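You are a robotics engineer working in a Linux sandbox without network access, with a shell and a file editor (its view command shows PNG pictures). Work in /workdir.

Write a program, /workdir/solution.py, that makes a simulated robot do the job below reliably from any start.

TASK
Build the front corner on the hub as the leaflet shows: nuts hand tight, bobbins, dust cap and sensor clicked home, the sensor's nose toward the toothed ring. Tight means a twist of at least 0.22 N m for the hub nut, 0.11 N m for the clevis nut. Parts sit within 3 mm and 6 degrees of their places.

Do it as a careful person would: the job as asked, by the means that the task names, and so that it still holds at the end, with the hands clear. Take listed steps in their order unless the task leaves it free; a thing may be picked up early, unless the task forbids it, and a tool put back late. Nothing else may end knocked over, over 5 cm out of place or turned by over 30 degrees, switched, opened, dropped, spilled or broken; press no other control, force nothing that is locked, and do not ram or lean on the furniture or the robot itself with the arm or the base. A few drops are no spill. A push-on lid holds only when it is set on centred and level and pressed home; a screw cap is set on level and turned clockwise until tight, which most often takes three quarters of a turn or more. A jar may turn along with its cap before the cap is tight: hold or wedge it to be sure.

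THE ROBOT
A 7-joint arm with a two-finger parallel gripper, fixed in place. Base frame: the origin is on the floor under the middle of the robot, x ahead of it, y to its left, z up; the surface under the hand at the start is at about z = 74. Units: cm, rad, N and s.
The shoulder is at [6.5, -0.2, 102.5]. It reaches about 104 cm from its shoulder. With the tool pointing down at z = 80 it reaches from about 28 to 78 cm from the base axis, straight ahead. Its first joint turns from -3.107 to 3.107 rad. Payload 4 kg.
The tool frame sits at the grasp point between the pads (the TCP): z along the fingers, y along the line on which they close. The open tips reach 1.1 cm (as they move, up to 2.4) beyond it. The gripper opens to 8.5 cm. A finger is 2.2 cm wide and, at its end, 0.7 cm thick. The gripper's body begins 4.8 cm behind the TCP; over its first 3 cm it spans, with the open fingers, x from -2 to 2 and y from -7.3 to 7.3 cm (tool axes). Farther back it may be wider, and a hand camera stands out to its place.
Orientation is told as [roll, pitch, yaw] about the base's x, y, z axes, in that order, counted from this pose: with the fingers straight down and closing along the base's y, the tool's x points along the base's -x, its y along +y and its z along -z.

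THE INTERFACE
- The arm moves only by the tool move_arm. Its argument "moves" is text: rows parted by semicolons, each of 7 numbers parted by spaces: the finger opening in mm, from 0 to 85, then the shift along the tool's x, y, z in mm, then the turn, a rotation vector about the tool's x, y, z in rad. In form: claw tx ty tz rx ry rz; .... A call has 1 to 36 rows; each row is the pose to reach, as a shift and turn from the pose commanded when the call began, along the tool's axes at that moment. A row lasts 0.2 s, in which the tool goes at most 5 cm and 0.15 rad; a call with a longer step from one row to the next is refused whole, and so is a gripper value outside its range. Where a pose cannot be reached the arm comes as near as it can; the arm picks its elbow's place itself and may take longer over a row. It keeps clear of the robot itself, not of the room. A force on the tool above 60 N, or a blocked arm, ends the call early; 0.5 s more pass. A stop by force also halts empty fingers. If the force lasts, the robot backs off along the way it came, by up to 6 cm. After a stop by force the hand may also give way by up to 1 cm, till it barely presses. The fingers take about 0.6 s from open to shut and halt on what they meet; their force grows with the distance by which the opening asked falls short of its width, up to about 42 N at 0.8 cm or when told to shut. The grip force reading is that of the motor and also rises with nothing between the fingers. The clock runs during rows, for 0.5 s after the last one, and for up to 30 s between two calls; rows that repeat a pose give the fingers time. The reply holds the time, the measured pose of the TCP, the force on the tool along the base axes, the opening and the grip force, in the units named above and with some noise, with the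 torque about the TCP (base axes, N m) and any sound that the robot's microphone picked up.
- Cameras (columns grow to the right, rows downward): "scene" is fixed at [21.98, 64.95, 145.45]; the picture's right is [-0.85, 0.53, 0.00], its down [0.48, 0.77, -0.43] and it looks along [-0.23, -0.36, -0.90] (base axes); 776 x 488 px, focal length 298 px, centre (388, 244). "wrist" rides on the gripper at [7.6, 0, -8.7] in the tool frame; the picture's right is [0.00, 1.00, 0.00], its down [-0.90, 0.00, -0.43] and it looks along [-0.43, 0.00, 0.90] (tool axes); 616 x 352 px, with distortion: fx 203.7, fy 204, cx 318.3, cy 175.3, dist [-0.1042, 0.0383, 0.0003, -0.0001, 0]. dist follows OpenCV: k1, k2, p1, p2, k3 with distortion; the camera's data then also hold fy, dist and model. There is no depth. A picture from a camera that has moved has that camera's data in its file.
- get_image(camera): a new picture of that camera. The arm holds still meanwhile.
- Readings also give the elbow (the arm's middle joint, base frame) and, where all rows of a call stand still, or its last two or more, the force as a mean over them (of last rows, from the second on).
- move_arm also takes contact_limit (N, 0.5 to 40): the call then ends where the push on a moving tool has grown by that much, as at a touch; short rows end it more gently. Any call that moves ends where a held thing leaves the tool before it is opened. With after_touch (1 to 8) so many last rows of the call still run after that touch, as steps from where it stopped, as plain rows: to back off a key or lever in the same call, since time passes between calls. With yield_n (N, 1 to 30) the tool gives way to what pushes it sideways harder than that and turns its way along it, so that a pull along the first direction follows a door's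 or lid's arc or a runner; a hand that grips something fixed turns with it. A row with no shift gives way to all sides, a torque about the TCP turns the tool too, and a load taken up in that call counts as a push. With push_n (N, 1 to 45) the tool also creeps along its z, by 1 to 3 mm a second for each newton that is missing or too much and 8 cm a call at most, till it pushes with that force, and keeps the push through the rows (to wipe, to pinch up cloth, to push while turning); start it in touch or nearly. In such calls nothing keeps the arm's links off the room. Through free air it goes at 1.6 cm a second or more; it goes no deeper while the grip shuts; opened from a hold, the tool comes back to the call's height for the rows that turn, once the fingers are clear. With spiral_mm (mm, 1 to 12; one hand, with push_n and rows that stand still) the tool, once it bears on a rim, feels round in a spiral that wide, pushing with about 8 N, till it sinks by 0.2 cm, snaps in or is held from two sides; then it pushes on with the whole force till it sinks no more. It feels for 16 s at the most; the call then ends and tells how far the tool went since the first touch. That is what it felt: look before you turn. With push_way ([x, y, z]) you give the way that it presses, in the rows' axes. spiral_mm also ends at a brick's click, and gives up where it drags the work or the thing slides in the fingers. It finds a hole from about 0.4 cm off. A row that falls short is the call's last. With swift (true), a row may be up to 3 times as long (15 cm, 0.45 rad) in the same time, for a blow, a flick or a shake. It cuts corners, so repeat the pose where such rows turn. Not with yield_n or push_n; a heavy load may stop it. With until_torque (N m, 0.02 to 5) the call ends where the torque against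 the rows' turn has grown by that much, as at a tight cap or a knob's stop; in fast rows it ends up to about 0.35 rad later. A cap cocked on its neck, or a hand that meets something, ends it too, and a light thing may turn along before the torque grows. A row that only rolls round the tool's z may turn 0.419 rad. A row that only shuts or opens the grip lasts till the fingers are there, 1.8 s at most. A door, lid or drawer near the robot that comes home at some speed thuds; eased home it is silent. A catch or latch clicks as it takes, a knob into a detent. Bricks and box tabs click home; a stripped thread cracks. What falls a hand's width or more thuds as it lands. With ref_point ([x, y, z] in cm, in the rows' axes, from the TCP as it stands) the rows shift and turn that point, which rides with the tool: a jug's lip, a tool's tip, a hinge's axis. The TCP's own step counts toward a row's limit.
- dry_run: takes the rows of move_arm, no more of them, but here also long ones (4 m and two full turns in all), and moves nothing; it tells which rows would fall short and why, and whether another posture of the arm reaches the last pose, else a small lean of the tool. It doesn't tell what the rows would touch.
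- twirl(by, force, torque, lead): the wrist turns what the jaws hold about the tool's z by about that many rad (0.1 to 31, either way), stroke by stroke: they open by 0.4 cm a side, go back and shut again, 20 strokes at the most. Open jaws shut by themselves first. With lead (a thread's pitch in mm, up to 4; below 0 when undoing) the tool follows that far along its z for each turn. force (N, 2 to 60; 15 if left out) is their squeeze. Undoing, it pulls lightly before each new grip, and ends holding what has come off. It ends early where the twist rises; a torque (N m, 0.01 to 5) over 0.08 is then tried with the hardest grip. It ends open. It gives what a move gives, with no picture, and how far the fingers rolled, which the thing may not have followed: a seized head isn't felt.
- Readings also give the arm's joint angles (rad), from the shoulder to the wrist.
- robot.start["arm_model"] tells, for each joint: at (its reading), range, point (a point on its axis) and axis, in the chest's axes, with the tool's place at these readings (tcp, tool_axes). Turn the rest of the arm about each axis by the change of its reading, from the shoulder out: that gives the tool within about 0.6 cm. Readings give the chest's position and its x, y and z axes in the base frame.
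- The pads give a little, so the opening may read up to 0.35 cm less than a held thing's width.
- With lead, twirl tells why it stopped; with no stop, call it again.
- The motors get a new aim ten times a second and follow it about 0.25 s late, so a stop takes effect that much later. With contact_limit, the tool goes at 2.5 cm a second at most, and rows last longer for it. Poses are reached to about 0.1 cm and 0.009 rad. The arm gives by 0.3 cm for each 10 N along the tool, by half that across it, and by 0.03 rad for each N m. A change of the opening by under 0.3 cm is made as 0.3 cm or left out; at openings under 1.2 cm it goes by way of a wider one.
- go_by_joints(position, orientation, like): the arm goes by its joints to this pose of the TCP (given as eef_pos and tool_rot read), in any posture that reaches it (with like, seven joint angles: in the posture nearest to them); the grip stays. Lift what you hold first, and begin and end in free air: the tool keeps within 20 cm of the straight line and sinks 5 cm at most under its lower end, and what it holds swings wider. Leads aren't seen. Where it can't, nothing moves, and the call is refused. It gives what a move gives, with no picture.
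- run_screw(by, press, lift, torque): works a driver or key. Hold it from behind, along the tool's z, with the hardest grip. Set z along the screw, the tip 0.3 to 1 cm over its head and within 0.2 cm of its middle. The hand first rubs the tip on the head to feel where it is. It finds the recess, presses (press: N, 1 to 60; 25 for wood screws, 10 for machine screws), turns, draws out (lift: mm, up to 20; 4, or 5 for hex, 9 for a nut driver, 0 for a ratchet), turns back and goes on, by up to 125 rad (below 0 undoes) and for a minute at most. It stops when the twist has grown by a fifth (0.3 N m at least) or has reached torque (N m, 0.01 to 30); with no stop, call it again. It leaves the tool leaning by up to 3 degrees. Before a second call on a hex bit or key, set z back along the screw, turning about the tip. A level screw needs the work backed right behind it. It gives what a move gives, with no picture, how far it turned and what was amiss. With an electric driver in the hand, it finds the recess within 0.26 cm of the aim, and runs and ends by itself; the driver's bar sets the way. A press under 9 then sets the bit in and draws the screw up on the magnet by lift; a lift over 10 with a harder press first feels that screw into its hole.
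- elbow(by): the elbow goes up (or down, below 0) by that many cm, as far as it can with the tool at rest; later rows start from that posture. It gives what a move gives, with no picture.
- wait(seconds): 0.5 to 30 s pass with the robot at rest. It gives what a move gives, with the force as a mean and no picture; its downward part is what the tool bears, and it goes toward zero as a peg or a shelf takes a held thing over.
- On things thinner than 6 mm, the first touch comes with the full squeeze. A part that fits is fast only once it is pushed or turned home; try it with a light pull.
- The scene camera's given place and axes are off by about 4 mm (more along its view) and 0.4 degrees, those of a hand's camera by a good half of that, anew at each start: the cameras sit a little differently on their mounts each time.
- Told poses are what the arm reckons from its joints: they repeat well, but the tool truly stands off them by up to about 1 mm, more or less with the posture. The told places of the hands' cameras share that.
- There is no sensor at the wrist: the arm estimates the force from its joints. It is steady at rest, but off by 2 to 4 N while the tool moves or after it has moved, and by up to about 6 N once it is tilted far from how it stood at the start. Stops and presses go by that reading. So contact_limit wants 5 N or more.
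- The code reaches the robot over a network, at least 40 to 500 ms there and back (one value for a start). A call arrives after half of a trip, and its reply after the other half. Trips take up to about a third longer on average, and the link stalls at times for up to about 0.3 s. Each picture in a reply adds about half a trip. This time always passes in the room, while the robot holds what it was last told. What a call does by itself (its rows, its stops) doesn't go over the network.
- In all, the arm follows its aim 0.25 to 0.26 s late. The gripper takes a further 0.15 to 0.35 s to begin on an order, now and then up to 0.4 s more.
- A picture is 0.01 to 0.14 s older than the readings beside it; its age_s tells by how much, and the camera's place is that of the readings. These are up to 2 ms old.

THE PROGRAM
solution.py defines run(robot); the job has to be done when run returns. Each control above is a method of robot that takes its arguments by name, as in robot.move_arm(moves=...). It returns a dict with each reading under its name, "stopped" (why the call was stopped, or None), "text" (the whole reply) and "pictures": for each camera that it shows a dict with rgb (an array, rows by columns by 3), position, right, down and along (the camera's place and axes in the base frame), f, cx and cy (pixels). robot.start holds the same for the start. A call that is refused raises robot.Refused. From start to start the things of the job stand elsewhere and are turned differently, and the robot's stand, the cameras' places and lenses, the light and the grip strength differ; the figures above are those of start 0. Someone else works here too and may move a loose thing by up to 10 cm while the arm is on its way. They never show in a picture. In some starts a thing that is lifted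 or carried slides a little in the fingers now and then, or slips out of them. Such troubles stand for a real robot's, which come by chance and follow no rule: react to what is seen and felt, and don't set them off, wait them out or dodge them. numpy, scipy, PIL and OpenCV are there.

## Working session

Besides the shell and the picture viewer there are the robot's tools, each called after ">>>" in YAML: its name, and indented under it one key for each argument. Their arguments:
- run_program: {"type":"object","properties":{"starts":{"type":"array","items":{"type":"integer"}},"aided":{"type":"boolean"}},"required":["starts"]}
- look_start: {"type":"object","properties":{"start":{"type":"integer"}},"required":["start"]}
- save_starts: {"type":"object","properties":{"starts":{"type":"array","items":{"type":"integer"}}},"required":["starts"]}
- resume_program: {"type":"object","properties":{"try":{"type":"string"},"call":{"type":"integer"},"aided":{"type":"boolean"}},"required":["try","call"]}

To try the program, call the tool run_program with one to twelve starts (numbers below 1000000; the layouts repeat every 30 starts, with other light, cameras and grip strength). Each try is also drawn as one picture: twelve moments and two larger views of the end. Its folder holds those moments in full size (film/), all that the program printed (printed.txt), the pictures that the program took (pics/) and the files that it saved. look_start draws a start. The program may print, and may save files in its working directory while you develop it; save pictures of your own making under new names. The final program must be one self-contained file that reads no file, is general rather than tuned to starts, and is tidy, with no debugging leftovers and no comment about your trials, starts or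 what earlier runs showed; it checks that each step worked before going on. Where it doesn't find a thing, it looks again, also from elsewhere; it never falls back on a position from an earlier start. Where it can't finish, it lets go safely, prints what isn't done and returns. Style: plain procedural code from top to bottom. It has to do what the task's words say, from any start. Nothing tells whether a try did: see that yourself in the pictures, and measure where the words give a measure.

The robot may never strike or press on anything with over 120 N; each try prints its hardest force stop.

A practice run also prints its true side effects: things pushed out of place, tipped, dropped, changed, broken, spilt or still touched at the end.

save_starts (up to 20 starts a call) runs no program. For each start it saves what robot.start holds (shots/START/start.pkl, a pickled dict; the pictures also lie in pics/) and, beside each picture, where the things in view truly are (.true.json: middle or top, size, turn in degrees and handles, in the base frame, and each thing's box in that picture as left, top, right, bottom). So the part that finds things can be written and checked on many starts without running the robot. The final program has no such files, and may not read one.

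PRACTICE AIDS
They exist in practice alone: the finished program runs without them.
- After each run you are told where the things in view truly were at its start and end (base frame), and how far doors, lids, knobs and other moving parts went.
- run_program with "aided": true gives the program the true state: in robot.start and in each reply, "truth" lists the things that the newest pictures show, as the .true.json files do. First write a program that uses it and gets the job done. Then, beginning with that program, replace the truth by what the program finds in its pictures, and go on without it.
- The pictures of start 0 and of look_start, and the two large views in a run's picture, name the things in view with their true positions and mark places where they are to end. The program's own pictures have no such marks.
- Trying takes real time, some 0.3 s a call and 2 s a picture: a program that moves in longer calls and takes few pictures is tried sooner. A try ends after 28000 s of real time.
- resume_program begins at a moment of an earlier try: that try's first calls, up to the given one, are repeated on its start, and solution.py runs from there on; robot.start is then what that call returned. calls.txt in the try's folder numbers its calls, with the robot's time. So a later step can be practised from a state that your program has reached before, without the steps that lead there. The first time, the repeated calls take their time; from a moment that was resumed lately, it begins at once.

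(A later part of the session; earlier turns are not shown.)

```bash
cd /workdir && cat src/40_motion.py src/50_hub.py src/60_find.py
```

```text
# ---------------------------------------------------------------- moving the arm

SHOULDER = np.array([60.0, 0.0, 1025.0])
WRIST_BEHIND_TCP = 310.0
ARM_SPAN = 718.0
CRUISE = 200.0
GIVE = 0.55  # mm for each newton
CAMERA_ON_TOOL = pose((75.8, 0, -86.5), (0, -0.4453, 0)) @ flat(yaw=PI / 2)


def hand_at(place, yaw, tilt=0.0):
    """A tool pose with the fingers down, the camera toward yaw, and the fingers tilted that way."""
    return flat(*place, yaw) @ pose(turn=(PI, 0, 0)) @ pose(turn=(0, tilt, 0))


def bearing_of(place):
    return np.arctan2(place[1] - SHOULDER[1], place[0] - SHOULDER[0])


def wrist_turn(T):
    return wrap(yaw_of(T) - bearing_of(T[:3, 3]))


def stretch(T):
    return norm(apply(T, (0, 0, -WRIST_BEHIND_TCP)) - SHOULDER)


def reachable(T):
    return 290 < stretch(T) < ARM_SPAN and abs(wrist_turn(T)) < 2.6


def within_reach(T):
    """The pose, leant toward the robot about the TCP as far as the arm's span demands."""
    while stretch(T) > ARM_SPAN + 2 and lean_of(T) < 1.2:
        T = nudged(T, np.r_[0, 0, 0, 0.004 * heading(bearing_of(T[:3, 3]) - PI / 2)])
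    return T


def joint_effects(arm, reply):
    """The twist of the tool for a turn of each joint."""
    link, effects = pose(np.multiply(reply['chest position'], 10)), []
    for axis, point, at, angle in zip(arm['axis'], np.multiply(arm['point'], 10), arm['at'], reply['joint angles']):
        turned = link[:3, :3] @ axis
        effects.append(np.r_[np.cross(turned, np.multiply(reply['eef_pos'], 10) - apply(link, point)), turned])
        link = link @ pose(point, np.multiply(axis, angle - at)) @ pose(-point)
    return np.transpose(effects)


def note(job, reply):
    """Takes the readings of a reply."""
    turn = Rotation.from_euler('xyz', reply['tool_rot']).as_rotvec()
    job['reckoned'] = pose(np.multiply(reply['eef_pos'], 10), turn) @ pose(turn=(0, PI, 0))
    job['effects'] = joint_effects(job['arm'], reply)
    job['tool'] = job['aim'] = nudged(job['reckoned'], job['effects'] @ job['joint errors'])
    job['opening'], job['reply'] = reply['width'] * 10, reply
    job['clicked'] = job['clicked'] or 'snap' in reply['text']
    log(job, reply)  # DEV
    return reply


def send(job, poses, **options):
    """One call of move_arm through these poses. job['aim'] follows the commanded pose."""
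    begin = job['aim']
    rows = [np.r_[job['claw'], twist_between(pose(), inv(begin) @ T)] for T in poses]
    moves = '; '.join(' '.join(f'{value:.5f}' for value in row) for row in rows)
    reply = note(job, job['robot'].move_arm(moves=moves, **options))
    line = poses[-1][:3, 3] - begin[:3, 3]
    if reply['stopped'] and "row's line" in reply['stopped'] and norm(line) > 0.1:
        job['aim'] = shifted(begin, line * (line @ (job['tool'] - begin)[:3, 3]) / (line @ line))
    elif 'push_n' in options:
        job['aim'] = shifted(job['tool'], -GIVE * max(reply['wrist_force'][2], 0) * UP)
    elif not reply['stopped']:
        job['aim'] = poses[-1]
    return reply


def way(begin, end, step=45.0):
    """Rows along a straight line; the wrist turns the way that keeps it off its stop."""
    yaws = [bearing_of(T[:3, 3]) + wrist_turn(T) for T in (begin, end)]
    leans = [twist_between(pose(), inv(hand_at(T[:3, 3], yaw_of(T))) @ T)[3:] for T in (begin, end)]
    turn = abs(yaws[1] - yaws[0]) + norm(leans[1] - leans[0])
    count = int(max(norm(end[:3, 3] - begin[:3, 3]) / step, turn / 0.14)) + 1
    paces = np.r_[0.4, np.ones(count), 0.4] if count > 2 else np.ones(count)
    return [hand_at(begin[:3, 3] * (1 - s) + end[:3, 3] * s, yaws[0] * (1 - s) + yaws[1] * s)
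            @ pose(turn=leans[0] * (1 - s) + leans[1] * s) for s in np.cumsum(paces) / paces.sum()]


def move(job, *stations, step=45.0):
    """Through free air, by way of these poses. The next move makes up for most of what this one misses by."""
    legs = zip((job['aim'],) + stations, stations)
    poses = [within_reach(T) for begin, end in legs for T in way(begin, end, step)]
    poses += [poses[-1]] * 2
    while poses:
        count = 1
        while count < min(36, len(poses)) and norm(twist_between(job['aim'], poses[count])[3:]) < 2.9:
            count += 1
        if send(job, poses[:count])['stopped']:
            raise Setback('the arm was stopped on its way')
        poses = poses[count:]
    scatter = np.array([0.15, 0.15, 0.15, 0.002, 0.002, 0.002])
    job['aim'] = nudged(job['tool'], np.clip(0.4 * twist_between(job['tool'], job['aim']), -scatter, scatter))


def travel(job, goal):
    """Up, across above all that stands on the bench, and down; the hand turns well in front of the leaflet."""
    ends = [shifted(T, max(job['bench'] + CRUISE - T[2, 3], 0) * UP) for T in (job['aim'], goal)]
    outward = job['hub'][:3, 1]
    lane = [shifted(T, min(90 - (T - job['hub'])[:3, 3] @ outward, 0) * outward) for T in ends]
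    move(job, ends[0], *lane, ends[1], goal)


def settle(job, goal, point):
    """Brings a point of the tool closely over its goal, each time from above, since the arm sticks on tiny steps."""
    for _ in range(3):
        sag = (job['tool'] - job['aim'])[:3, :3] @ point[:3, 3]
        move(job, shifted(goal, 5 * UP - sag), shifted(goal, -sag), step=6)
        dbg('    miss', twist_between(goal @ point, job['tool'] @ point) * [1, 1, 1, 1e3, 1e3, 1e3])  # DEV
        if norm(((goal - job['tool']) @ point)[:2, 3]) < 0.45:
            return


def set_claw(job, opening):
    job['claw'] = np.clip(opening, 0, 85)
    send(job, [job['aim']] * 2)


def lower(job, depth, limit=6):
    """Straight down by so much, or to a touch. Tells whether something was touched."""
    count = int(depth / 10) + 1
    poses = [shifted(job['aim'], -depth * (row + 1) / count * UP) for row in range(count)]
    return bool(send(job, poses, contact_limit=limit)['stopped'])


def as_view(job, picture):
    told = pose(np.multiply(picture['position'], 10))
    told[:3, :3] = Rotation.from_matrix(np.c_[picture['right'], picture['down'], picture['along']]).as_matrix()
    return dict(told=told, camera=told, image=picture['rgb'].astype(np.float32), opening=job['opening'],
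                effects=job['effects'], focal=np.array([picture['f'], picture.get('fy', picture['f'])]),
                centre=np.array([picture['cx'], picture['cy']]) - 0.5, dist=picture.get('dist', np.zeros(5)),
                clear=np.ones(picture['rgb'].shape[:2], np.uint8))


def mounted(job, view):
    """Gives a view of the wrist camera the place that the calibration finds for it."""
    told = shifted(view['told'], -np.median(job['camera shifts'], axis=0))
    view['tool'] = nudged(told @ inv(CAMERA_ON_TOOL), view['effects'] @ job['joint errors'])
    view['camera'] = view['tool'] @ CAMERA_ON_TOOL @ job['mount']
    view['clear'] = clear_of_hand(view, view['opening'])
    return view


def look(job):
    view = as_view(job, job['robot'].get_image(camera='wrist')['pictures']['wrist'])
    job['camera shifts'].append((view['told'] - job['reckoned'] @ CAMERA_ON_TOOL)[:3, 3])
    keep(job, view)  # DEV
    return mounted(job, view)


# ---------------------------------------------------------------- finding the hub, calibrating the camera

def ground_grid(centre, half, cell):
    x, y = np.meshgrid(*[np.arange(-half, half + cell / 2, cell)] * 2)
    return np.stack([x, y, 0 * x], axis=-1) + centre


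def from_above(view, grid):
    """The picture laid onto a level grid of points, and where it covers that grid."""
    pixels = project(view, grid)
    return sample(view['image'], pixels), sample(view['clear'], pixels, cv2.INTER_NEAREST) > 0


def spot_hub(view, bench):
    """The rough pose of the hub, from its blue plate and the golden carrier off that plate's middle."""
    grid = ground_grid(SHOULDER * (1, 1, 0) + (bench + 8) * UP, 900, 2)
    image, seen = from_above(view, grid)
    red, green, blue = np.moveaxis(image, 2, 0)
    mask = cv2.morphologyEx(((blue > 1.3 * red + 5) & (green > red) & seen).astype(np.uint8), cv2.MORPH_OPEN,
                            np.ones((3, 3), np.uint8))
    mask = cv2.morphologyEx(mask, cv2.MORPH_CLOSE, np.ones((5, 5), np.uint8))
    for loop in sorted(cv2.findContours(mask, cv2.RETR_EXTERNAL, cv2.CHAIN_APPROX_SIMPLE)[0],
                       key=cv2.contourArea, reverse=True):
        middle, (length, width), angle = cv2.minAreaRect(loop)
        if length < width:
            length, width, angle = width, length, angle + 90
        if 95 < length < 135 and 70 < width < 100:
            plate = flat(*(grid[0, 0, :2] + 2 * np.array(middle)), bench, np.radians(angle))
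            ends = [plate @ flat(yaw=turn) @ flat(-14) for turn in (0, PI)]
            rim = [50 * heading(a) + 45 * UP for a in np.arange(0, 2 * PI, 0.1)]
            return max(ends, key=lambda T: np.mean(from_above(view, apply(T, rim)[None])[0] @ (1, 0, -1) > 0))
    return None


def overhead(place, yaw, height, tilt=0.0):
    """The tool pose that has the camera this high straight over a place."""
    T = hand_at(place, yaw, tilt)
    return shifted(T, place + height * UP - (T @ CAMERA_ON_TOOL)[:3, 3])


def take_posture(job, T):
    """To this pose with the elbow up and the wrist in the middle of its range."""
    angles = Rotation.from_matrix((T @ pose(turn=(0, PI, 0)))[:3, :3]).as_euler('xyz')
    try:
        note(job, job['robot'].go_by_joints(position=(T[:3, 3] / 10).tolist(), orientation=angles.tolist(),
                                            like=[float(bearing_of(T[:3, 3])), 0.3, 0, 1.5, 0, 1.3, 0]))
    except job['robot'].Refused:
        move(job, T)


def find_hub(job):
    """Brings the camera over the hub. Returns the hub's rough pose and that view."""
    bench = 740.0
    hints = [spot_hub(as_view(job, picture), bench) for picture in job['robot'].start['pictures'].values()]
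    places = [T[:3, 3] for T in hints if T is not None]
    places += [SHOULDER * (1, 1, 0) + 520 * heading(a) + bench * UP for a in (0.8, 0, -0.8, -1.6, 1.6)]
    for place in places:
        out = bearing_of(place)
        take_posture(job, overhead(place - 40 * heading(out), out, 400, 0.35))
        view = look(job)
        hub = spot_hub(view, bench)
        if hub is not None:
            hub, agreement = fit(HUB, hub, [view], (10, 10, 10, 0, 0, 0.1), search=6)
            if agreement > 0.6:
                return hub, view
    raise Setback('the hub was not found')


def circle_hub(job):
    """Finds the hub and looks at it from several sides."""
    job['hub'], view = find_hub(job)
    views = [view]
    place, out = job['hub'][:3, 3], bearing_of(job['hub'][:3, 3])
    for turn, aside, height, tilt in ((-1.7, 15, 265, 0), (1.7, 15, 265, 0), (0, -70, 290, 0.55), (0, 25, 265, 0)):
        move(job, overhead(place + aside * heading(out + turn), out + turn, height, tilt))
        views.append(look(job))
    return views


def calibrate(job, views):
    """From views of the hub: its pose, how the camera sits on its mount and what the joints misread."""
    hub = job['hub']
    stiffness = 1 / np.array([20, 20, 20, 1e-5, 1e-5, 0.1, 3, 3, 8, 0.006, 0.006, 0.006] + [0.002] * 7) ** 2
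    arm_slack = np.diag(np.array([0.12, 0.12, 0.12, 0.0004, 0.0004, 0.0003]) ** 2)
    for search in (10, 10, 6, 6, 4, 4, 2.5, 2.5, 1.5, 1.5, 1.5):
        H, agreement = np.diag(stiffness), []
        g = -stiffness * np.r_[np.zeros(6), twist_between(pose(), job['mount']), job['joint errors']]
        for view in views:
            camera = mounted(job, view)['camera']
            chosen = showing(HUB, hub, view)
            if len(chosen) < 200:
                continue
            A, b, agree = edge_equations(HUB, hub, view, chosen, search, camera[:3, 3])
            shares = np.c_[lever(hub, camera), -np.kron(np.eye(2), camera[:3, :3]),
                           -lever(view['tool'], camera) @ view['effects']]
            eased = shares.T @ np.linalg.inv(np.eye(6) + A.T @ A @ arm_slack) @ A.T
            H, g = H + eased @ A @ shares, g + eased @ b
            agreement.append(agree.mean())
        change = np.linalg.solve(H, g)
        hub, job['mount'] = nudged(hub, change[:6]), job['mount'] @ pose(change[6:9], change[9:12])
        job['joint errors'] = job['joint errors'] + change[12:]
    dbg('hub', hub[:3, 3], np.degrees(yaw_of(hub)).round(2), 'mount', twist_between(pose(), job['mount']) * [1, 1, 1, 1e3, 1e3, 1e3], job['joint errors'] * 1e3, np.array(agreement))  # DEV
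    if np.mean(agreement) < 0.7:
        raise Setback('the hub could not be measured')
    job['hub'], job['bench'] = hub, hub[2, 3]
    for view in views:
        mounted(job, view)
    note(job, job['reply'])
    CALLS[0] -= 1  # DEV



# ---------------------------------------------------------------- finding the parts

def tints(view):
    """Lightness, redness and blueness of each pixel, against the wood in that picture."""
    if 'tints' not in view:
        red, green, blue = np.moveaxis(np.log(view['image'] + 10), 2, 0)
        values = np.stack([green, red - green, blue - green], axis=-1)
        wood = (view['clear'] > 0) & (abs(red - green - 0.27) < 0.17) & (abs(green - blue - 0.33) < 0.17)
        view['tints'] = values - (np.median(values[wood], axis=0) if wood.any() else np.float32((5, 0.2, -0.3)))
    return view['tints']


def coloured(view, colour, points):
    """How much the picture shows this colour at a grid of points, from 0 to 1."""
    pixels = project(view, points)
    margin = np.min(COLOURS[colour](*np.moveaxis(sample(tints(view), pixels), 2, 0)), axis=0)
    return np.clip(0.5 + margin / 0.15, 0, 1) * sample(view['clear'], pixels, cv2.INTER_NEAREST)


def stencil(shape, reach, cell, yaw):
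    """A filter that answers to a patch of this shape with nothing like it right around."""
    half = cell * np.ceil((reach + 8) / cell)
    x, y, _ = np.moveaxis(apply(flat(yaw=-yaw), ground_grid(0, half, cell)), 2, 0)
    distance = shape(x, y)
    face, band = distance < 0, (distance > 1.5) & (distance < 6 + cell)
    return (face / face.sum() - band / band.sum()).astype(np.float32)


def covered(things, points, margin):
    """Which points lie over or under one of these bodies."""
    hit = np.zeros(points.shape[:-1], bool)
    for model, T in things:
        near = norm(points[..., :2] - T[:2, 3]) < 1.42 * model['reach'] + margin
        local = apply(inv(T), points[near])
        hit[near] |= np.any([inside(model, layer, local, margin) for layer in range(len(model['layers']))], axis=0)
    return hit


def spot(kind, view, centre, half, taken, most):
    """Likely poses of a part whose underside lies level with the centre of a square, each with a score."""
    model, (_, repeats, _, colours) = MODELS[kind], KINDS[kind]
    reach = model['reach']
    cell = np.clip(reach / 45, 1.0, 5.0)
    grid = ground_grid(centre, half + reach, cell)
    maps = [coloured(view, colour, grid + layer[2] * UP) for colour, layer in zip(colours, model['layers'])]
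    yaws = np.arange(0, 2 * PI / repeats, min(2.5 * cell / reach, 1.6 / repeats)) if repeats else [0.0]
    scores = np.array([sum(weight * cv2.filter2D(image, -1, stencil(layer[0], reach, cell, yaw), borderType=0)
                           for weight, image, layer in zip((1, 0.4), maps, model['layers'])) for yaw in yaws])
    halo = np.maximum(stencil(ring(reach + 8, reach), reach, cell, 0), 0)
    best = scores.max(axis=0) * np.minimum(cv2.filter2D(coloured(view, 'wood', grid), -1, halo) / 0.8, 1)
    sight = grid - view['camera'][:3, 3]
    best[covered(taken, grid, 6) | covered(taken, grid - sight / sight[..., 2:] * model['layers'][0][2], 6)] = 0
    found = []
    while len(found) < most and best.max() > 0.2:
        at = np.unravel_index(best.argmax(), best.shape)
        found.append((best[at], flat(*grid[at], yaws[scores[:, at[0], at[1]].argmax()])))
        best[norm(grid - grid[at]) < 1.2 * reach] = 0
    return found


def sightings(kind, view, centre, half, taken):
    """Parts of this kind in a view, fitted to their edges; the surest comes first."""
    found = []
    for score, T in spot(kind, view, centre, half, taken, KINDS[kind][0] + 2):
        T, agreement = fit(MODELS[kind], T, [view], (5, 5, 0.5, 0, 0, 0.2), search=4)
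        found.append((score * agreement, T))
    return sorted(found, key=lambda sighting: -sighting[0])


def spot_leaflet(job, views):
    """Where the leaflet stands: the wide stretch behind the hub at which the wood gives way to paper."""
    grid = ground_grid(apply(job['hub'], (80, 280, 0)), 420, 4)
    paper = np.max([coloured(view, 'grey', grid) for view in views], axis=0)
    wood = np.max([coloured(view, 'wood', grid) for view in views], axis=0)
    best = 0.4, None
    for yaw in yaw_of(job['hub']) + np.arange(-0.7, 0.71, 0.025):
        x, y, _ = np.moveaxis(apply(flat(yaw=-yaw), ground_grid(0, 240, 4)), 2, 0)
        sheet, before = box(-210, 210, 0, 16)(x, y) < 0, box(-230, 230, -16, 16)(x, y) < 0
        before &= ~sheet
        score = cv2.filter2D(paper - wood, -1, sheet / sheet.sum() - before / before.sum(), borderType=0) / 2
        if score.max() > best[0]:
            best = score.max(), flat(*grid[np.unravel_index(score.argmax(), score.shape)], yaw)
    return [] if best[1] is None else [(LEAFLET, best[1])]


def loose_bodies(job, but=None):
    return [(MODELS[part['kind']], part['pose']) for part in job['loose'] if part is not but]


def rest_under(kind, T, view):
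    """The rest that a part is laid out on. The disc's rails show through its hole."""
    turns = [T @ flat(yaw=k * PI / 3) for k in range(3 if kind == 'brake disc' else 1)]
    return RESTS[kind], max(turns, key=lambda turned: len(turns) > 1 and fit(
        RESTS[kind], turned, [view], (1, 1, 0, 0, 0, 0.02), 2.5, [(MODELS[kind], T)])[1])


def take_stock(job, views):
    """Lists in job['loose'] the parts that are still to be fitted, as these views show them."""
    job['loose'] = []
    for kind in KINDS:
        count = sum(step['kind'] == kind for step in job['to do'])
        taken = job['fixtures'] + loose_bodies(job)
        found = []
        for view in views if count else []:
            below = view['camera'][:3, 3] * (1, 1, 0) + (job['bench'] + KINDS[kind][2]) * UP
            found += [(score, T, view) for score, T in sightings(kind, view, below, 200, taken)]
        dbg(kind, [(round(s, 2), *apply(inv(job['hub']), T[:3, 3])[:2].astype(int).tolist()) for s, T, _ in sorted(found, key=lambda x: -x[0])][:8])  # DEV
        for score, T, view in sorted(found, key=lambda sighting: -sighting[0]):
            others = [part['pose'] for part in job['loose'] + job['mistaken'] if part['kind'] == kind]
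            if count and score > 0.15 and all(norm((T - other)[:2, 3]) > MODELS[kind]['reach'] for other in others):
                job['loose'].append(dict(kind=kind, pose=T, score=score))
                count -= 1
                if kind in RESTS and not job['surveys']:
                    job['rests'].append(rest_under(kind, T, view))
    job['surveys'] += 1


def survey(job):
    """Pictures of the whole bench around the hub, each time from somewhat different places."""
    views = []
    shift = (0, 70, -70)[job['surveys'] % 3]
    near = [(along, -110, 290, 0.15) for along in (-280, 50, 380)]
    far = [(along, 80, 330, 0.45) for along in (380, 50, -280)]
    for along, outward, height, tilt in near + far:
        place = apply(job['hub'], (along + shift, outward, 0))
        (move if views else travel)(job, overhead(place, yaw_of(job['hub']) + PI / 2, height, tilt))
        views.append(look(job))
    return views
```

```bash
cd /workdir && cat src/70_pick.py src/80_place.py src/90_run.py dev/devlog.py; cat dev/mk.py L R; cat dev/env.py; ls dev runs
```

```text
# ---------------------------------------------------------------- taking a part

# The width between the pads, the height of the fingertips over the part's underside, and the
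# directions, in the part's frame, in which the camera's side of the hand may point.
ANY_WAY, ON_FLATS, LENGTHWISE = range(0, 360, 15), range(30, 360, 60), (0, 180)
GRIPS = {
    'brake disc': (34.5, -4, ON_FLATS),
    'upright': (71.3, 17, [way + aside for way in LENGTHWISE for aside in (0, -15, 15, -30, 30)]),
    'bobbin': (19, 11.5, ANY_WAY),
    'shim': (66, -3, LENGTHWISE),
    'spacer': (38.7, 2, ANY_WAY),
    'hub nut': (41, 2, ON_FLATS),
    'dust cap': (32, 2, ANY_WAY),
    'clevis': (66, 2, LENGTHWISE),
    'seal ring': (50, 2.5, ANY_WAY),
    'toothed ring': (56, 2, ANY_WAY),
    'bearing': (55, 2, ANY_WAY),
    'sensor': (15.8, 16, LENGTHWISE),
    'clevis nut': (13.8, 2, ON_FLATS),
}
DISC_BAND = 72.75
SEAL_SQUEEZED = 43.0
IMPOSSIBLE = 100.0


def hand_points(opening):
    """Points on the fingers, their links, the palm and the camera, in the tool's frame."""
    half, tip = opening / 2, tip_reach(opening)
    bars = [(11, half, tip), (11, half + 8, tip), (11, half + 10, tip - 12), (11, half + 13, tip - 24),
            (14, half + 16, tip - 38), (14, half + 31, tip - 48), (14, half / 2 + 49, tip / 2 - 60), (14, 67, -72),
            (20, 0, -52), (20, 18, -52), (38, 0, -80), (30, 30, -80), (45, 0, -130)]
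    points = [(front * x, side * y, z) for x, y, z in bars for front in (-1, 0, 1) for side in (-1, 1)]
    return np.array(points + [(x, y, -74) for x in (55, 78, 100) for y in range(-44, 45, 22)])


def room(things, tool, opening):
    """How far the hand in this pose, and on its way down to it, stays from these bodies, up to 12 mm."""
    points, least = apply(tool, hand_points(opening)), 12.0
    for model, T in things:
        if norm((T - tool)[:2, 3]) < 1.5 * model['reach'] + 130:
            x, y, z = apply(inv(T), points).T
            for shape, _, top, _ in model['layers']:
                least = np.min(shape(x, y)[z < top + 0.5], initial=least)
    return least


def grips_on(kind, T):
    """The tool poses that grip a part: upright where the arm reaches, else tilted about the closing line."""
    width, tips, ways = GRIPS[kind]
    for yaw in np.radians(ways):
        for aside in (-DISC_BAND, DISC_BAND) if kind == 'brake disc' else (0,):
            middle = flat(*T[:3, 3], yaw_of(T) + yaw) @ flat(y=aside)
            for tilt in np.arange(0, 0.8, 0.03):
                corner = tips + 11 * np.sin(tilt)
                tool = middle @ hand_at((5 * np.tan(tilt), 0, corner), 0, tilt) @ flat(z=-tip_reach(width))
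                if reachable(tool):
                    yield tool
                    break


def awkwardness(tool, opening, things):
    cramped = 12 - room(things, tool, opening)
    return (wrist_turn(tool) ** 2 / 3 + 6 * lean_of(tool) + cramped ** 2 / 12
            + IMPOSSIBLE * (not reachable(tool) or cramped > 14.5))


def obstacles(job, but=None):
    return job['fixtures'] + job['rests'] + loose_bodies(job, but)


def seatings(job, step, held):
    """The tool poses that would put a part, held like this, on its seat."""
    repeats = KINDS[step['kind']][1] or 24
    return [job[step['base']] @ step['seat'] @ flat(yaw=2 * PI * k / repeats) @ inv(held) for k in range(repeats)]


def plan_seating(job, step, held):
    """The least awkward tool pose that seats a held part, and how awkward it is."""
    best, opening = (np.inf, None), GRIPS[step['kind']][0] + 4
    for tool in sorted(seatings(job, step, held), key=lambda tool: abs(wrist_turn(tool))):
        if wrist_turn(tool) ** 2 / 3 < best[0]:
            cost = awkwardness(shifted(tool, (step['short'] + 5) * UP), opening, job['fixtures'])
            best = min(best, (cost, tool), key=lambda plan: plan[0])
    return best


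def plan_grip(job, part, step):
    """The tool pose and the opening for taking a part so that it can also be seated."""
    kind, things, plans = part['kind'], obstacles(job, part), []
    for tool in grips_on(kind, part['pose']):
        detour = norm((tool - job['tool'])[:2, 3]) / 100 + abs(wrap(yaw_of(tool) - yaw_of(job['tool']))) / 2
        for play in (16, 8):
            opening = min(GRIPS[kind][0] + play, 85)
            plans.append((awkwardness(tool, opening, things) + detour + 16 / play, tool, opening))
    if not plans:
        raise Setback(f'the {kind} is out of reach')
    best = np.inf, None, None
    for cost, tool, opening in sorted(plans, key=lambda plan: plan[0]):
        if cost < best[0]:
            cost += min(plan_seating(job, step, inv(tool) @ part['pose'])[0], IMPOSSIBLE / 2)
            best = min(best, (cost, tool, opening), key=lambda plan: plan[0])
    dbg('    plan', kind, round(best[0], 1), 'lean', round(lean_of(best[1]), 2), best[2])  # DEV
    return best[1:]


def look_closely(job, part):
    """Measures a loose part anew from the present pose."""
    view = look(job)
    found = sightings(part['kind'], view, part['pose'][:3, 3], 110, job['fixtures'] + loose_bodies(job, part))
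    dbg('    close', part['kind'], [(round(s, 2), twist_between(part['pose'], T).round(2)) for s, T in found[:2]])  # DEV
    if not found or found[0][0] < 0.4:
        job['mistaken'].append(part)
        raise Setback(f"the {part['kind']} is not where it was seen")
    part['pose'] = found[0][1]
    view['fits'].append((part['kind'], part['pose']))  # DEV


def take(job, part, step):
    """Grips a loose part and lifts it. job['held'] is then its pose in the tool's frame."""
    kind = part['kind']
    tool, job['claw'] = plan_grip(job, part, step)
    for _ in range(4):
        travel(job, shifted(tool, 55 * UP))
        look_closely(job, part)
        before, (tool, job['claw']) = tool, plan_grip(job, part, step)
        if norm((tool - before)[:3, 3]) < 10 and abs(wrap(yaw_of(tool) - yaw_of(before))) < 0.6:
            break
    move(job, shifted(tool, 50 * UP), shifted(tool, 35 * UP))
    move(job, shifted(tool, 22 * UP), step=10)
    lower(job, job['tool'][2, 3] - tool[2, 3], 8)
    dbg('    miss', twist_between(tool, job['tool']) * [1, 1, 1, 1e3, 1e3, 1e3])  # DEV
    if job['tool'][2, 3] > tool[2, 3] + 3:
        raise Setback(f'the fingers met something on their way to the {kind}')
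    set_claw(job, SEAL_SQUEEZED if kind == 'seal ring' else 0)
    if not gripping(job, kind):
        raise Setback(f'the fingers did not close well on the {kind}')
    job['held'] = inv(tool) @ part['pose']
    job['held'][[0, 2], 3] = (inv(job['tool']) @ part['pose'])[[0, 2], 3]
    job['loose'] = [other for other in job['loose'] if other is not part]
    move(job, shifted(job['aim'], 25 * UP), step=8)


def gripping(job, kind):
    width = GRIPS[kind][0]
    return (SEAL_SQUEEZED if kind == 'seal ring' else width) - 5 < job['opening'] < width + 3


def measure_held(job, kind, view):
    """Finds how the part lies in the fingers now; it may have slid or turned between the pads."""
    model, held = MODELS[kind], job['held']
    if kind == 'seal ring':
        shape, *rest = model['layers'][0]
        model = body(30, (lambda x, y: shape(x / 1.02, y * GRIPS[kind][0] / job['opening']), *rest))
        held = held @ flat(yaw=yaw_of(held))
    own = [dict(view, camera=inv(view['tool']) @ view['camera'])]
    loosely, closely = (4, 0.7, 2, 0.03, 0.15, 0.05), (2, 0.5, 0.3, 0.005, 0.008, 0.02)
    seen, agreement = fit(model, held, own, loosely)
    if agreement < 0.85:
        slides = [pose((x, 0, 15), (0, turn, 0)) @ flat(z=-15) for x in (-12, -6, 0, 6, 12) for turn in (-0.3, 0, 0.3)]
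        seen, agreement = max((fit(model, slide @ held, own, loosely) for slide in slides), key=lambda r: r[1])
    change = twist_between(held, seen)
    dbg('    held', kind, round(agreement, 2), change * [1, 1, 1, 1e3, 1e3, 1e3], seen[:3, 3])  # DEV
    view['fits'].append((kind, view['tool'] @ seen))  # DEV
    if agreement < 0.6 or not gripping(job, kind):
        raise Setback(f'the {kind} is not in the fingers as it was')
    if abs(change[2]) < 1.5 and norm(change[3:5]) < 0.06:
        seen = fit(model, shifted(held, change[:3] * (1, 1, 0)), own, closely, 2.5)[0]
        dbg('      closely', twist_between(held, seen) * [1, 1, 1, 1e3, 1e3, 1e3])  # DEV
    return seen


# ---------------------------------------------------------------- fitting a part

PALM_OVER_SPINDLE = 88.0  # the TCP's least height over the bench while the spindle is between the fingers


def measure_base(job, step, view, hiding):
    """The pose of what the part is fitted to, as this very view shows it."""
    model = MODELS.get(step['base'], HUB)
    others = [thing for thing in job['fixtures'] if thing[0] is not model and thing[0] is not LEAFLET]
    seen, agreement = fit(model, job[step['base']], [view], (1, 1, 0.2, 0, 0, 0.01), 2.5, others + hiding)
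    dbg('    base', round(agreement, 2), (twist_between(pose(), inv(job[step['base']]) @ seen) * [1, 1, 1, 1e3, 1e3, 1e3])[[0, 1, 2, 5]])  # DEV
    view['fits'].append((step['base'], seen))  # DEV
    return seen if agreement > 0.6 else job[step['base']]


def line_up(job, step):
    """Brings the held part just above where it engages. Returns the tool pose that would seat it."""
    kind = step['kind']
    tightest = pose((110, 0, 13) if kind == 'upright' else (0, 0, 0))
    for turn in range(5):
        view = look(job)
        held = measure_held(job, kind, view)
        if norm((held - job['held'])[:3, 3]) > 1.5 or norm(twist_between(job['held'], held)[3:5]) > 0.06:
            job['held'] = held
        seen = {**job, step['base']: measure_base(job, step, view, [(MODELS[kind], view['tool'] @ held)])}
        cost, tool = plan_seating(seen, step, held)
        if cost >= IMPOSSIBLE:
            raise Setback(f'the {kind} cannot be fitted the way it is held')
        if turn:
            tool = min(seatings(seen, step, held), key=lambda T: norm(twist_between(job['tool'], T)[3:]))
        if kind == 'brake disc':
            tips = flat(z=held[2, 3])  # leaning outward keeps the hand's knuckle off the spindle
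            tool = tool @ tips @ pose(turn=(-0.02 * np.sign(held[1, 3]), 0, 0)) @ inv(tips)
        goal = shifted(tool, (step['entry'] + 3) * UP)
        miss = twist_between(goal @ held @ tightest, job['tool'] @ held @ tightest)
        dbg('    off', miss * [1, 1, 1, 1e3, 1e3, 1e3], 'cost', round(cost, 1))  # DEV
        if norm(miss[:2]) < 0.4 + 0.1 * turn and abs(miss[2]) < 1.5 and norm(miss[3:]) < 0.02:
            break
        if not turn:
            move(job, shifted(goal, (job['aim'] - goal)[2, 3] * UP), shifted(goal, 12 * UP), step=25)
        settle(job, goal, held @ tightest)
    return tool, held


def slide_on(job, step, tool):
    """Lowers the lined-up part; where it catches on a rim, feels for the way in. Tells whether it went on."""
    floor = job['bench'] + PALM_OVER_SPINDLE * (step['kind'] != 'bobbin')
    enough = max(tool[2, 3] + step['short'], floor)
    lowest = max(enough - 4, floor)
    for limit in (6, 10, 10):
        lower(job, job['aim'][2, 3] - lowest, limit)
        dbg('    left', round(job['tool'][2, 3] - enough, 1))  # DEV
        if job['tool'][2, 3] < enough + 1.5:
            return True
        if limit > 6:
            send(job, [job['aim']] * 4, push_n=8, spiral_mm=3)
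            dbg('    left', round(job['tool'][2, 3] - enough, 1))  # DEV
            send(job, [job['tool']] * 2)
            if job['tool'][2, 3] < enough + 1.5:
                return True
    return False


def let_go(job, kind):
    """Opens the fingers a little and draws them up past the part."""
    set_claw(job, GRIPS[kind][0] + (4.5 if kind == 'brake disc' else 8))
    away = (job['aim'] - job['hub'])[:3, 3] * (1, 1, 0) * 0.03 * (kind == 'brake disc')
    job['held'] = None
    move(job, shifted(job['aim'], away + 5 * UP), shifted(job['aim'], away + 28 * UP), step=10)


def click_home(job, step, seat):
    """Presses on the part's top with shut fingers until it clicks."""
    kind = step['kind']
    tool = hand_at(seat[:3, 3] + (MODELS[kind]['height'] + tip_reach(0)) * UP, yaw_of(job['aim']))
    set_claw(job, 0)
    move(job, shifted(tool, 6 * UP), step=10)
    lower(job, 10)
    dbg('    top at', round(job['tool'][2, 3] - tool[2, 3], 1))  # DEV
    if abs(job['tool'][2, 3] - tool[2, 3] - 1) < 3:
        for force in (20, 33, 45):
            if not job['clicked']:
                send(job, [job['aim']] * 6, push_n=force)
        for _ in range(3):
            if not job['clicked']:
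                send(job, [shifted(job['aim'], -2 * UP)] * 3)
    dbg('    top at', round(job['tool'][2, 3] - tool[2, 3], 1))  # DEV
    move(job, shifted(tool, 10 * UP), step=15)
    if not job['clicked']:
        raise Setback(f'the {kind} did not click')


def screw_down(job, step, seat):
    """Runs the nut down from the top of its thread and tightens it."""
    kind = step['kind']
    (pitch, torque), (width, tips, _) = THREADS[kind], GRIPS[kind]
    set_claw(job, width + 8)
    job['held'], left = None, step['short']
    for _ in range(8):
        tool = hand_at(seat[:3, 3] + (max(left, 0) + tips + tip_reach(width)) * UP, yaw_of(job['tool']))
        send(job, [shifted(tool, 3 * UP)] * 2 + [tool] * 3)
        reply = note(job, job['robot'].twirl(by=10 * PI / 3, force=15, torque=torque, lead=pitch))
        job['claw'], left = job['opening'], left - reply['fingers rolled'] * pitch / (2 * PI)
        dbg('    left', round(left, 2))  # DEV
        if reply['stopped']:
            break
    job['claw'] = width + 20
    send(job, [job['aim']] * 3 + [shifted(job['aim'], rise * UP) for rise in (8, 20, 50, 90)])
    take_posture(job, hand_at(job['aim'][:3, 3], bearing_of(seat[:3, 3])))
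    if 'torque asked' not in (reply['stopped'] or ''):
        raise Setback(f'the {kind} did not come tight')


def inspect(job, step, expected):
    """Looks whether the part sits on its seat. Returns its pose."""
    kind, seat = step['kind'], job[step['base']] @ step['seat']
    job['claw'] = 85 if kind == 'brake disc' else max(job['claw'], 45)
    move(job, shifted(job['aim'], (max(seat[2, 3] + 85, job['bench'] + 165) - job['aim'][2, 3]) * UP))
    view = look(job)
    turns = (0, 0.35, 0.7) if kind in THREADS else (0,)
    seen, agreement = max((fit(MODELS[kind], expected @ flat(z=z, yaw=yaw), [view], (0.7, 0.7, 3, 0.02, 0.02, 0.15), 4,
                               job['fixtures']) for z in (0, 4, 8) for yaw in turns), key=lambda result: result[1])
    off = apply(inv(seat), seen[:3, 3])
    dbg('RES', kind, round(agreement, 2), off, 'lean', round(lean_of(seen), 3), 'yaw', round(wrap(yaw_of(inv(seat) @ seen), 2 * PI / (KINDS[kind][1] or 1)), 3))  # DEV
    view['fits'].append((kind, seen))  # DEV
    allowed = 2.5 + step['short'] * (kind in ('seal ring', 'bearing'))  # the next part presses these down
    if agreement < 0.6 or norm(off) > allowed or lean_of(seen) > 0.06:
        raise Setback(f'the {kind} does not sit on its seat')
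    return seen


def fit_part(job, step):
    """Brings the held part to its seat and makes it fast there."""
    kind = step['kind']
    tool = plan_seating(job, step, job['held'])[1]
    travel(job, shifted(tool, max(job['bench'] + CRUISE - tool[2, 3], step['entry'] + 25) * UP))
    job['clicked'] = False
    for _ in range(3):
        tool, held = line_up(job, step)
        if kind == 'brake disc' or slide_on(job, step, tool):
            break
        move(job, shifted(job['tool'], (tool - job['tool'])[2, 3] * UP + (step['entry'] + 15) * UP), step=8)
    else:
        raise Setback(f'the {kind} does not go on')
    seat = tool @ held
    if kind in THREADS:
        screw_down(job, step, seat)
    else:
        let_go(job, kind)
    if kind in CLICKING:
        click_home(job, step, seat)
    seen = inspect(job, step, seat)
    job['fixtures'].append((MODELS[kind], seen))
    if kind == 'upright':
        job['upright'] = flat(*seen[:2, 3], seat[2, 3], yaw_of(seen))


# ---------------------------------------------------------------- the job

def prepare(job):
    """Measures the hub and the camera, and finds the parts."""
    views = circle_hub(job)
    calibrate(job, views)
    bench_views = survey(job)
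    calibrate(job, views + bench_views)
    job['fixtures'] = [(HUB, job['hub'])] + spot_leaflet(job, bench_views[3:])
    take_stock(job, bench_views)


def do_step(job, step):
    part = [part for part in job['loose'] if part['kind'] == step['kind']][0]
    take(job, part, step)
    fit_part(job, step)


def run(robot):
    job = {'robot': robot, 'arm': robot.start['arm_model'], 'claw': 85, 'mount': pose(), 'camera shifts': [],
           'joint errors': np.zeros(7), 'to do': list(STEPS), 'loose': [], 'mistaken': [], 'rests': [],
           'surveys': 0, 'held': None, 'clicked': False}
    job = resumed(robot) or job  # DEV
    if 'hub' not in job:  # DEV
        note(job, robot.start)  # DEV
        prepare(job)  # DEV
    while job['to do']:
        snap(job, str(len(STEPS) - len(job['to do'])) + ' ' + job['to do'][0]['kind'])  # DEV
        do_step(job, job['to do'][0])
        job['to do'].pop(0)
import pickle, sys, os, time, base64
np.set_printoptions(suppress=True, linewidth=220, precision=2, legacy='1.25')
KEPT = []; LOG = open('log.txt', 'w'); CALLS = [0]; STATES = {}
def dbg(*a): print(*a, file=LOG, flush=True)
def where():
    f = sys._getframe(2); names = []
    while f and f.f_code.co_name != 'run' and len(names) < 6:
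        names.append(f.f_code.co_name); f = f.f_back
    return '<'.join([n for n in names if n not in ('note', 'send', 'look')][:2])
def log(job, r):
    known = ('clock', 'eef_pos', 'tool_rot', 'wrist_force', 'ft_torque', 'width', 'grip_force', 'joint', 'elbow:', 'chest', 'mean force')
    extra = ' | '.join(l for l in r['text'].split('\n') if not l.startswith(known))
    extra = extra.replace("the force on the tool changed by as much as was asked; the commanded pose now lies on the row's line, as far along as the tool got", 'touch')
    H = inv(job['hub']) if 'hub' in job else pose()
    f = lambda v, n=1: ','.join(f'{x:.{n}f}' for x in v)
    dbg(f"  #{CALLS[0]} t={r['clock']:.0f} {where()} p={f(apply(H, job['tool'][:3, 3]))} w={wrist_turn(job['tool']):.2f} F={f(H[:3, :3] @ r['wrist_force'])} M={f(H[:3, :3] @ r['ft_torque'], 2)} o={r['width'] * 10:.1f} g={r['grip_force']:.0f} q3={r['joint angles'][2]:.1f} {extra}")
    CALLS[0] += 1
def keep(job, view):
    dbg(f"  #{CALLS[0]} picture {len(KEPT)} {where()}"); CALLS[0] += 1
    view['tag'] = where(); view['fits'] = []; KEPT.append(view)
def dump(job=None):
    out = [{k: (cv2.imencode('.png', x.astype(np.uint8))[1] if k in ('image', 'clear') else x) for k, x in v.items() if k not in ('tints',)} for v in KEPT]
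    pickle.dump(out, open('views.pkl', 'wb')); pickle.dump(STATES, open('states.pkl', 'wb'))
def named():
    return dict(MODELS, hub=HUB, leaflet=LEAFLET, **{'rest ' + k: m for k, m in RESTS.items()})
def snap(job, name, **extra):
    ids = {id(m): k for k, m in named().items()}
    s = {k: v for k, v in job.items() if k not in ('robot', 'reply')}
    for k in ('fixtures', 'rests'): s[k] = [(ids[id(m)], T) for m, T in s[k]]
    s.update(extra); s['calls'] = CALLS[0]
    STATES[name] = pickle.dumps(s); dbg(f'== {name}: resume at call {CALLS[0] - 1}')
def restore(robot, blob):
    job = pickle.loads(base64.b64decode(blob)); job['robot'] = robot; aim = job['aim']; CALLS[0] = job['calls'] - 1
    for k in ('fixtures', 'rests'): job[k] = [(named()[n], T) for n, T in job[k]]
    note(job, robot.start)
    if norm((aim - job['tool'])[:3, 3]) < 1: job['aim'] = aim
    return job
def resumed(robot):
    if 'BLOB' not in globals(): return None
    job = restore(robot, BLOB); job['to do'] = STEPS[len(STEPS) - len(job['to do']):]
    return job
_run = run
def run(robot):
    try: _run(robot)
    except Setback as e:
        import traceback; dbg(traceback.format_exc()); print('SETBACK', e)
    finally: dump()
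# python dev/mk.py run state script : solution.py that resumes from a snapshot
import sys, pickle, base64, glob, os
run = (glob.glob(f'runs/{sys.argv[1]}') or sorted(glob.glob(f'runs/{sys.argv[1]}*')))[-1]
blob = [b for k, b in pickle.load(open(run + '/states.pkl', 'rb')).items() if sys.argv[2] in (k, k.split()[0])][0]
open('/tmp/blob.py', 'w').write(f'BLOB = {base64.b64encode(blob)!r}\n')
os.system('bash build.sh dev /tmp/blob.py ' + ' '.join(sys.argv[3:]))
print('try', os.path.basename(run), 'call', pickle.loads(blob)['calls'] - 1)
#!/bin/bash
# L [run] : the log of a run, short
R=$(ls -d runs/$1* | tail -1); echo $R; grep -v 'survey\|calibrate\| picture ' $R/log.txt | cut -c1-${2:-260}; cat $R/printed.txt | tail -5
#!/bin/bash
./L $1 | grep -E "RES|left|top at|heard|rolled|SETB|spiral|slide_on|rror" | grep -v "lower<" | sed -E 's/ w=[^ ]+//; s/ M=[^ ]+//; s/ q3=[^ ]+//' | cut -c1-250
import glob
for _f in sorted(glob.glob('src/*.py')): exec(compile(''.join(l if not l.rstrip().endswith('# DEV') else '\n' for l in open(_f)), _f, 'exec'))
exec(open('dev/util.py').read())
dev:
base0.py
c.py
cam.py
devlog.py
dims.pkl
dims.py
e1.py
e10.py
e11.py
e12.py
e13.py
e14.py
e15.py
e16.py
e17.py
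e18.py
e2.py
e3.py
e4.py
e5.py
e6.py
e7.py
e8.py
e9.py
env.py
f.py
hubdims.py
hubs.pkl
lint.py
mk.py
put.py
show.py
stock0.pkl
stock10.pkl
stock11.pkl
stock23.pkl
stock24.pkl
stock25.pkl
stock27.pkl
stock28.pkl
stock29.pkl
stock3.pkl
stock5.pkl
stock8.pkl
stock9.pkl
t1.py
t10.py
t11.py
t12.py
t2.py
t3.py
t4.py
t5.py
t6.py
t7.py
t8.py
t9.py
tile.py
util.py
v.py

runs:
002_start1
004_start14
005_start14
006_start19
007_start19
008_start0
009_start10
009_start11
009_start23
009_start24
009_start25
009_start27
009_start28
009_start29
009_start3
009_start5
009_start8
009_start9
010_start0
011_start0
012_start0
013_start0
014_start0
015_start0
016_start0
017_start0
018_start0
019_start0
020_start0
021_start0
022_start0
023_start0
024_start0
025_start0
026_start0
027_start0
028_start0
029_start0
030_start0
031_start0
032_start0
```

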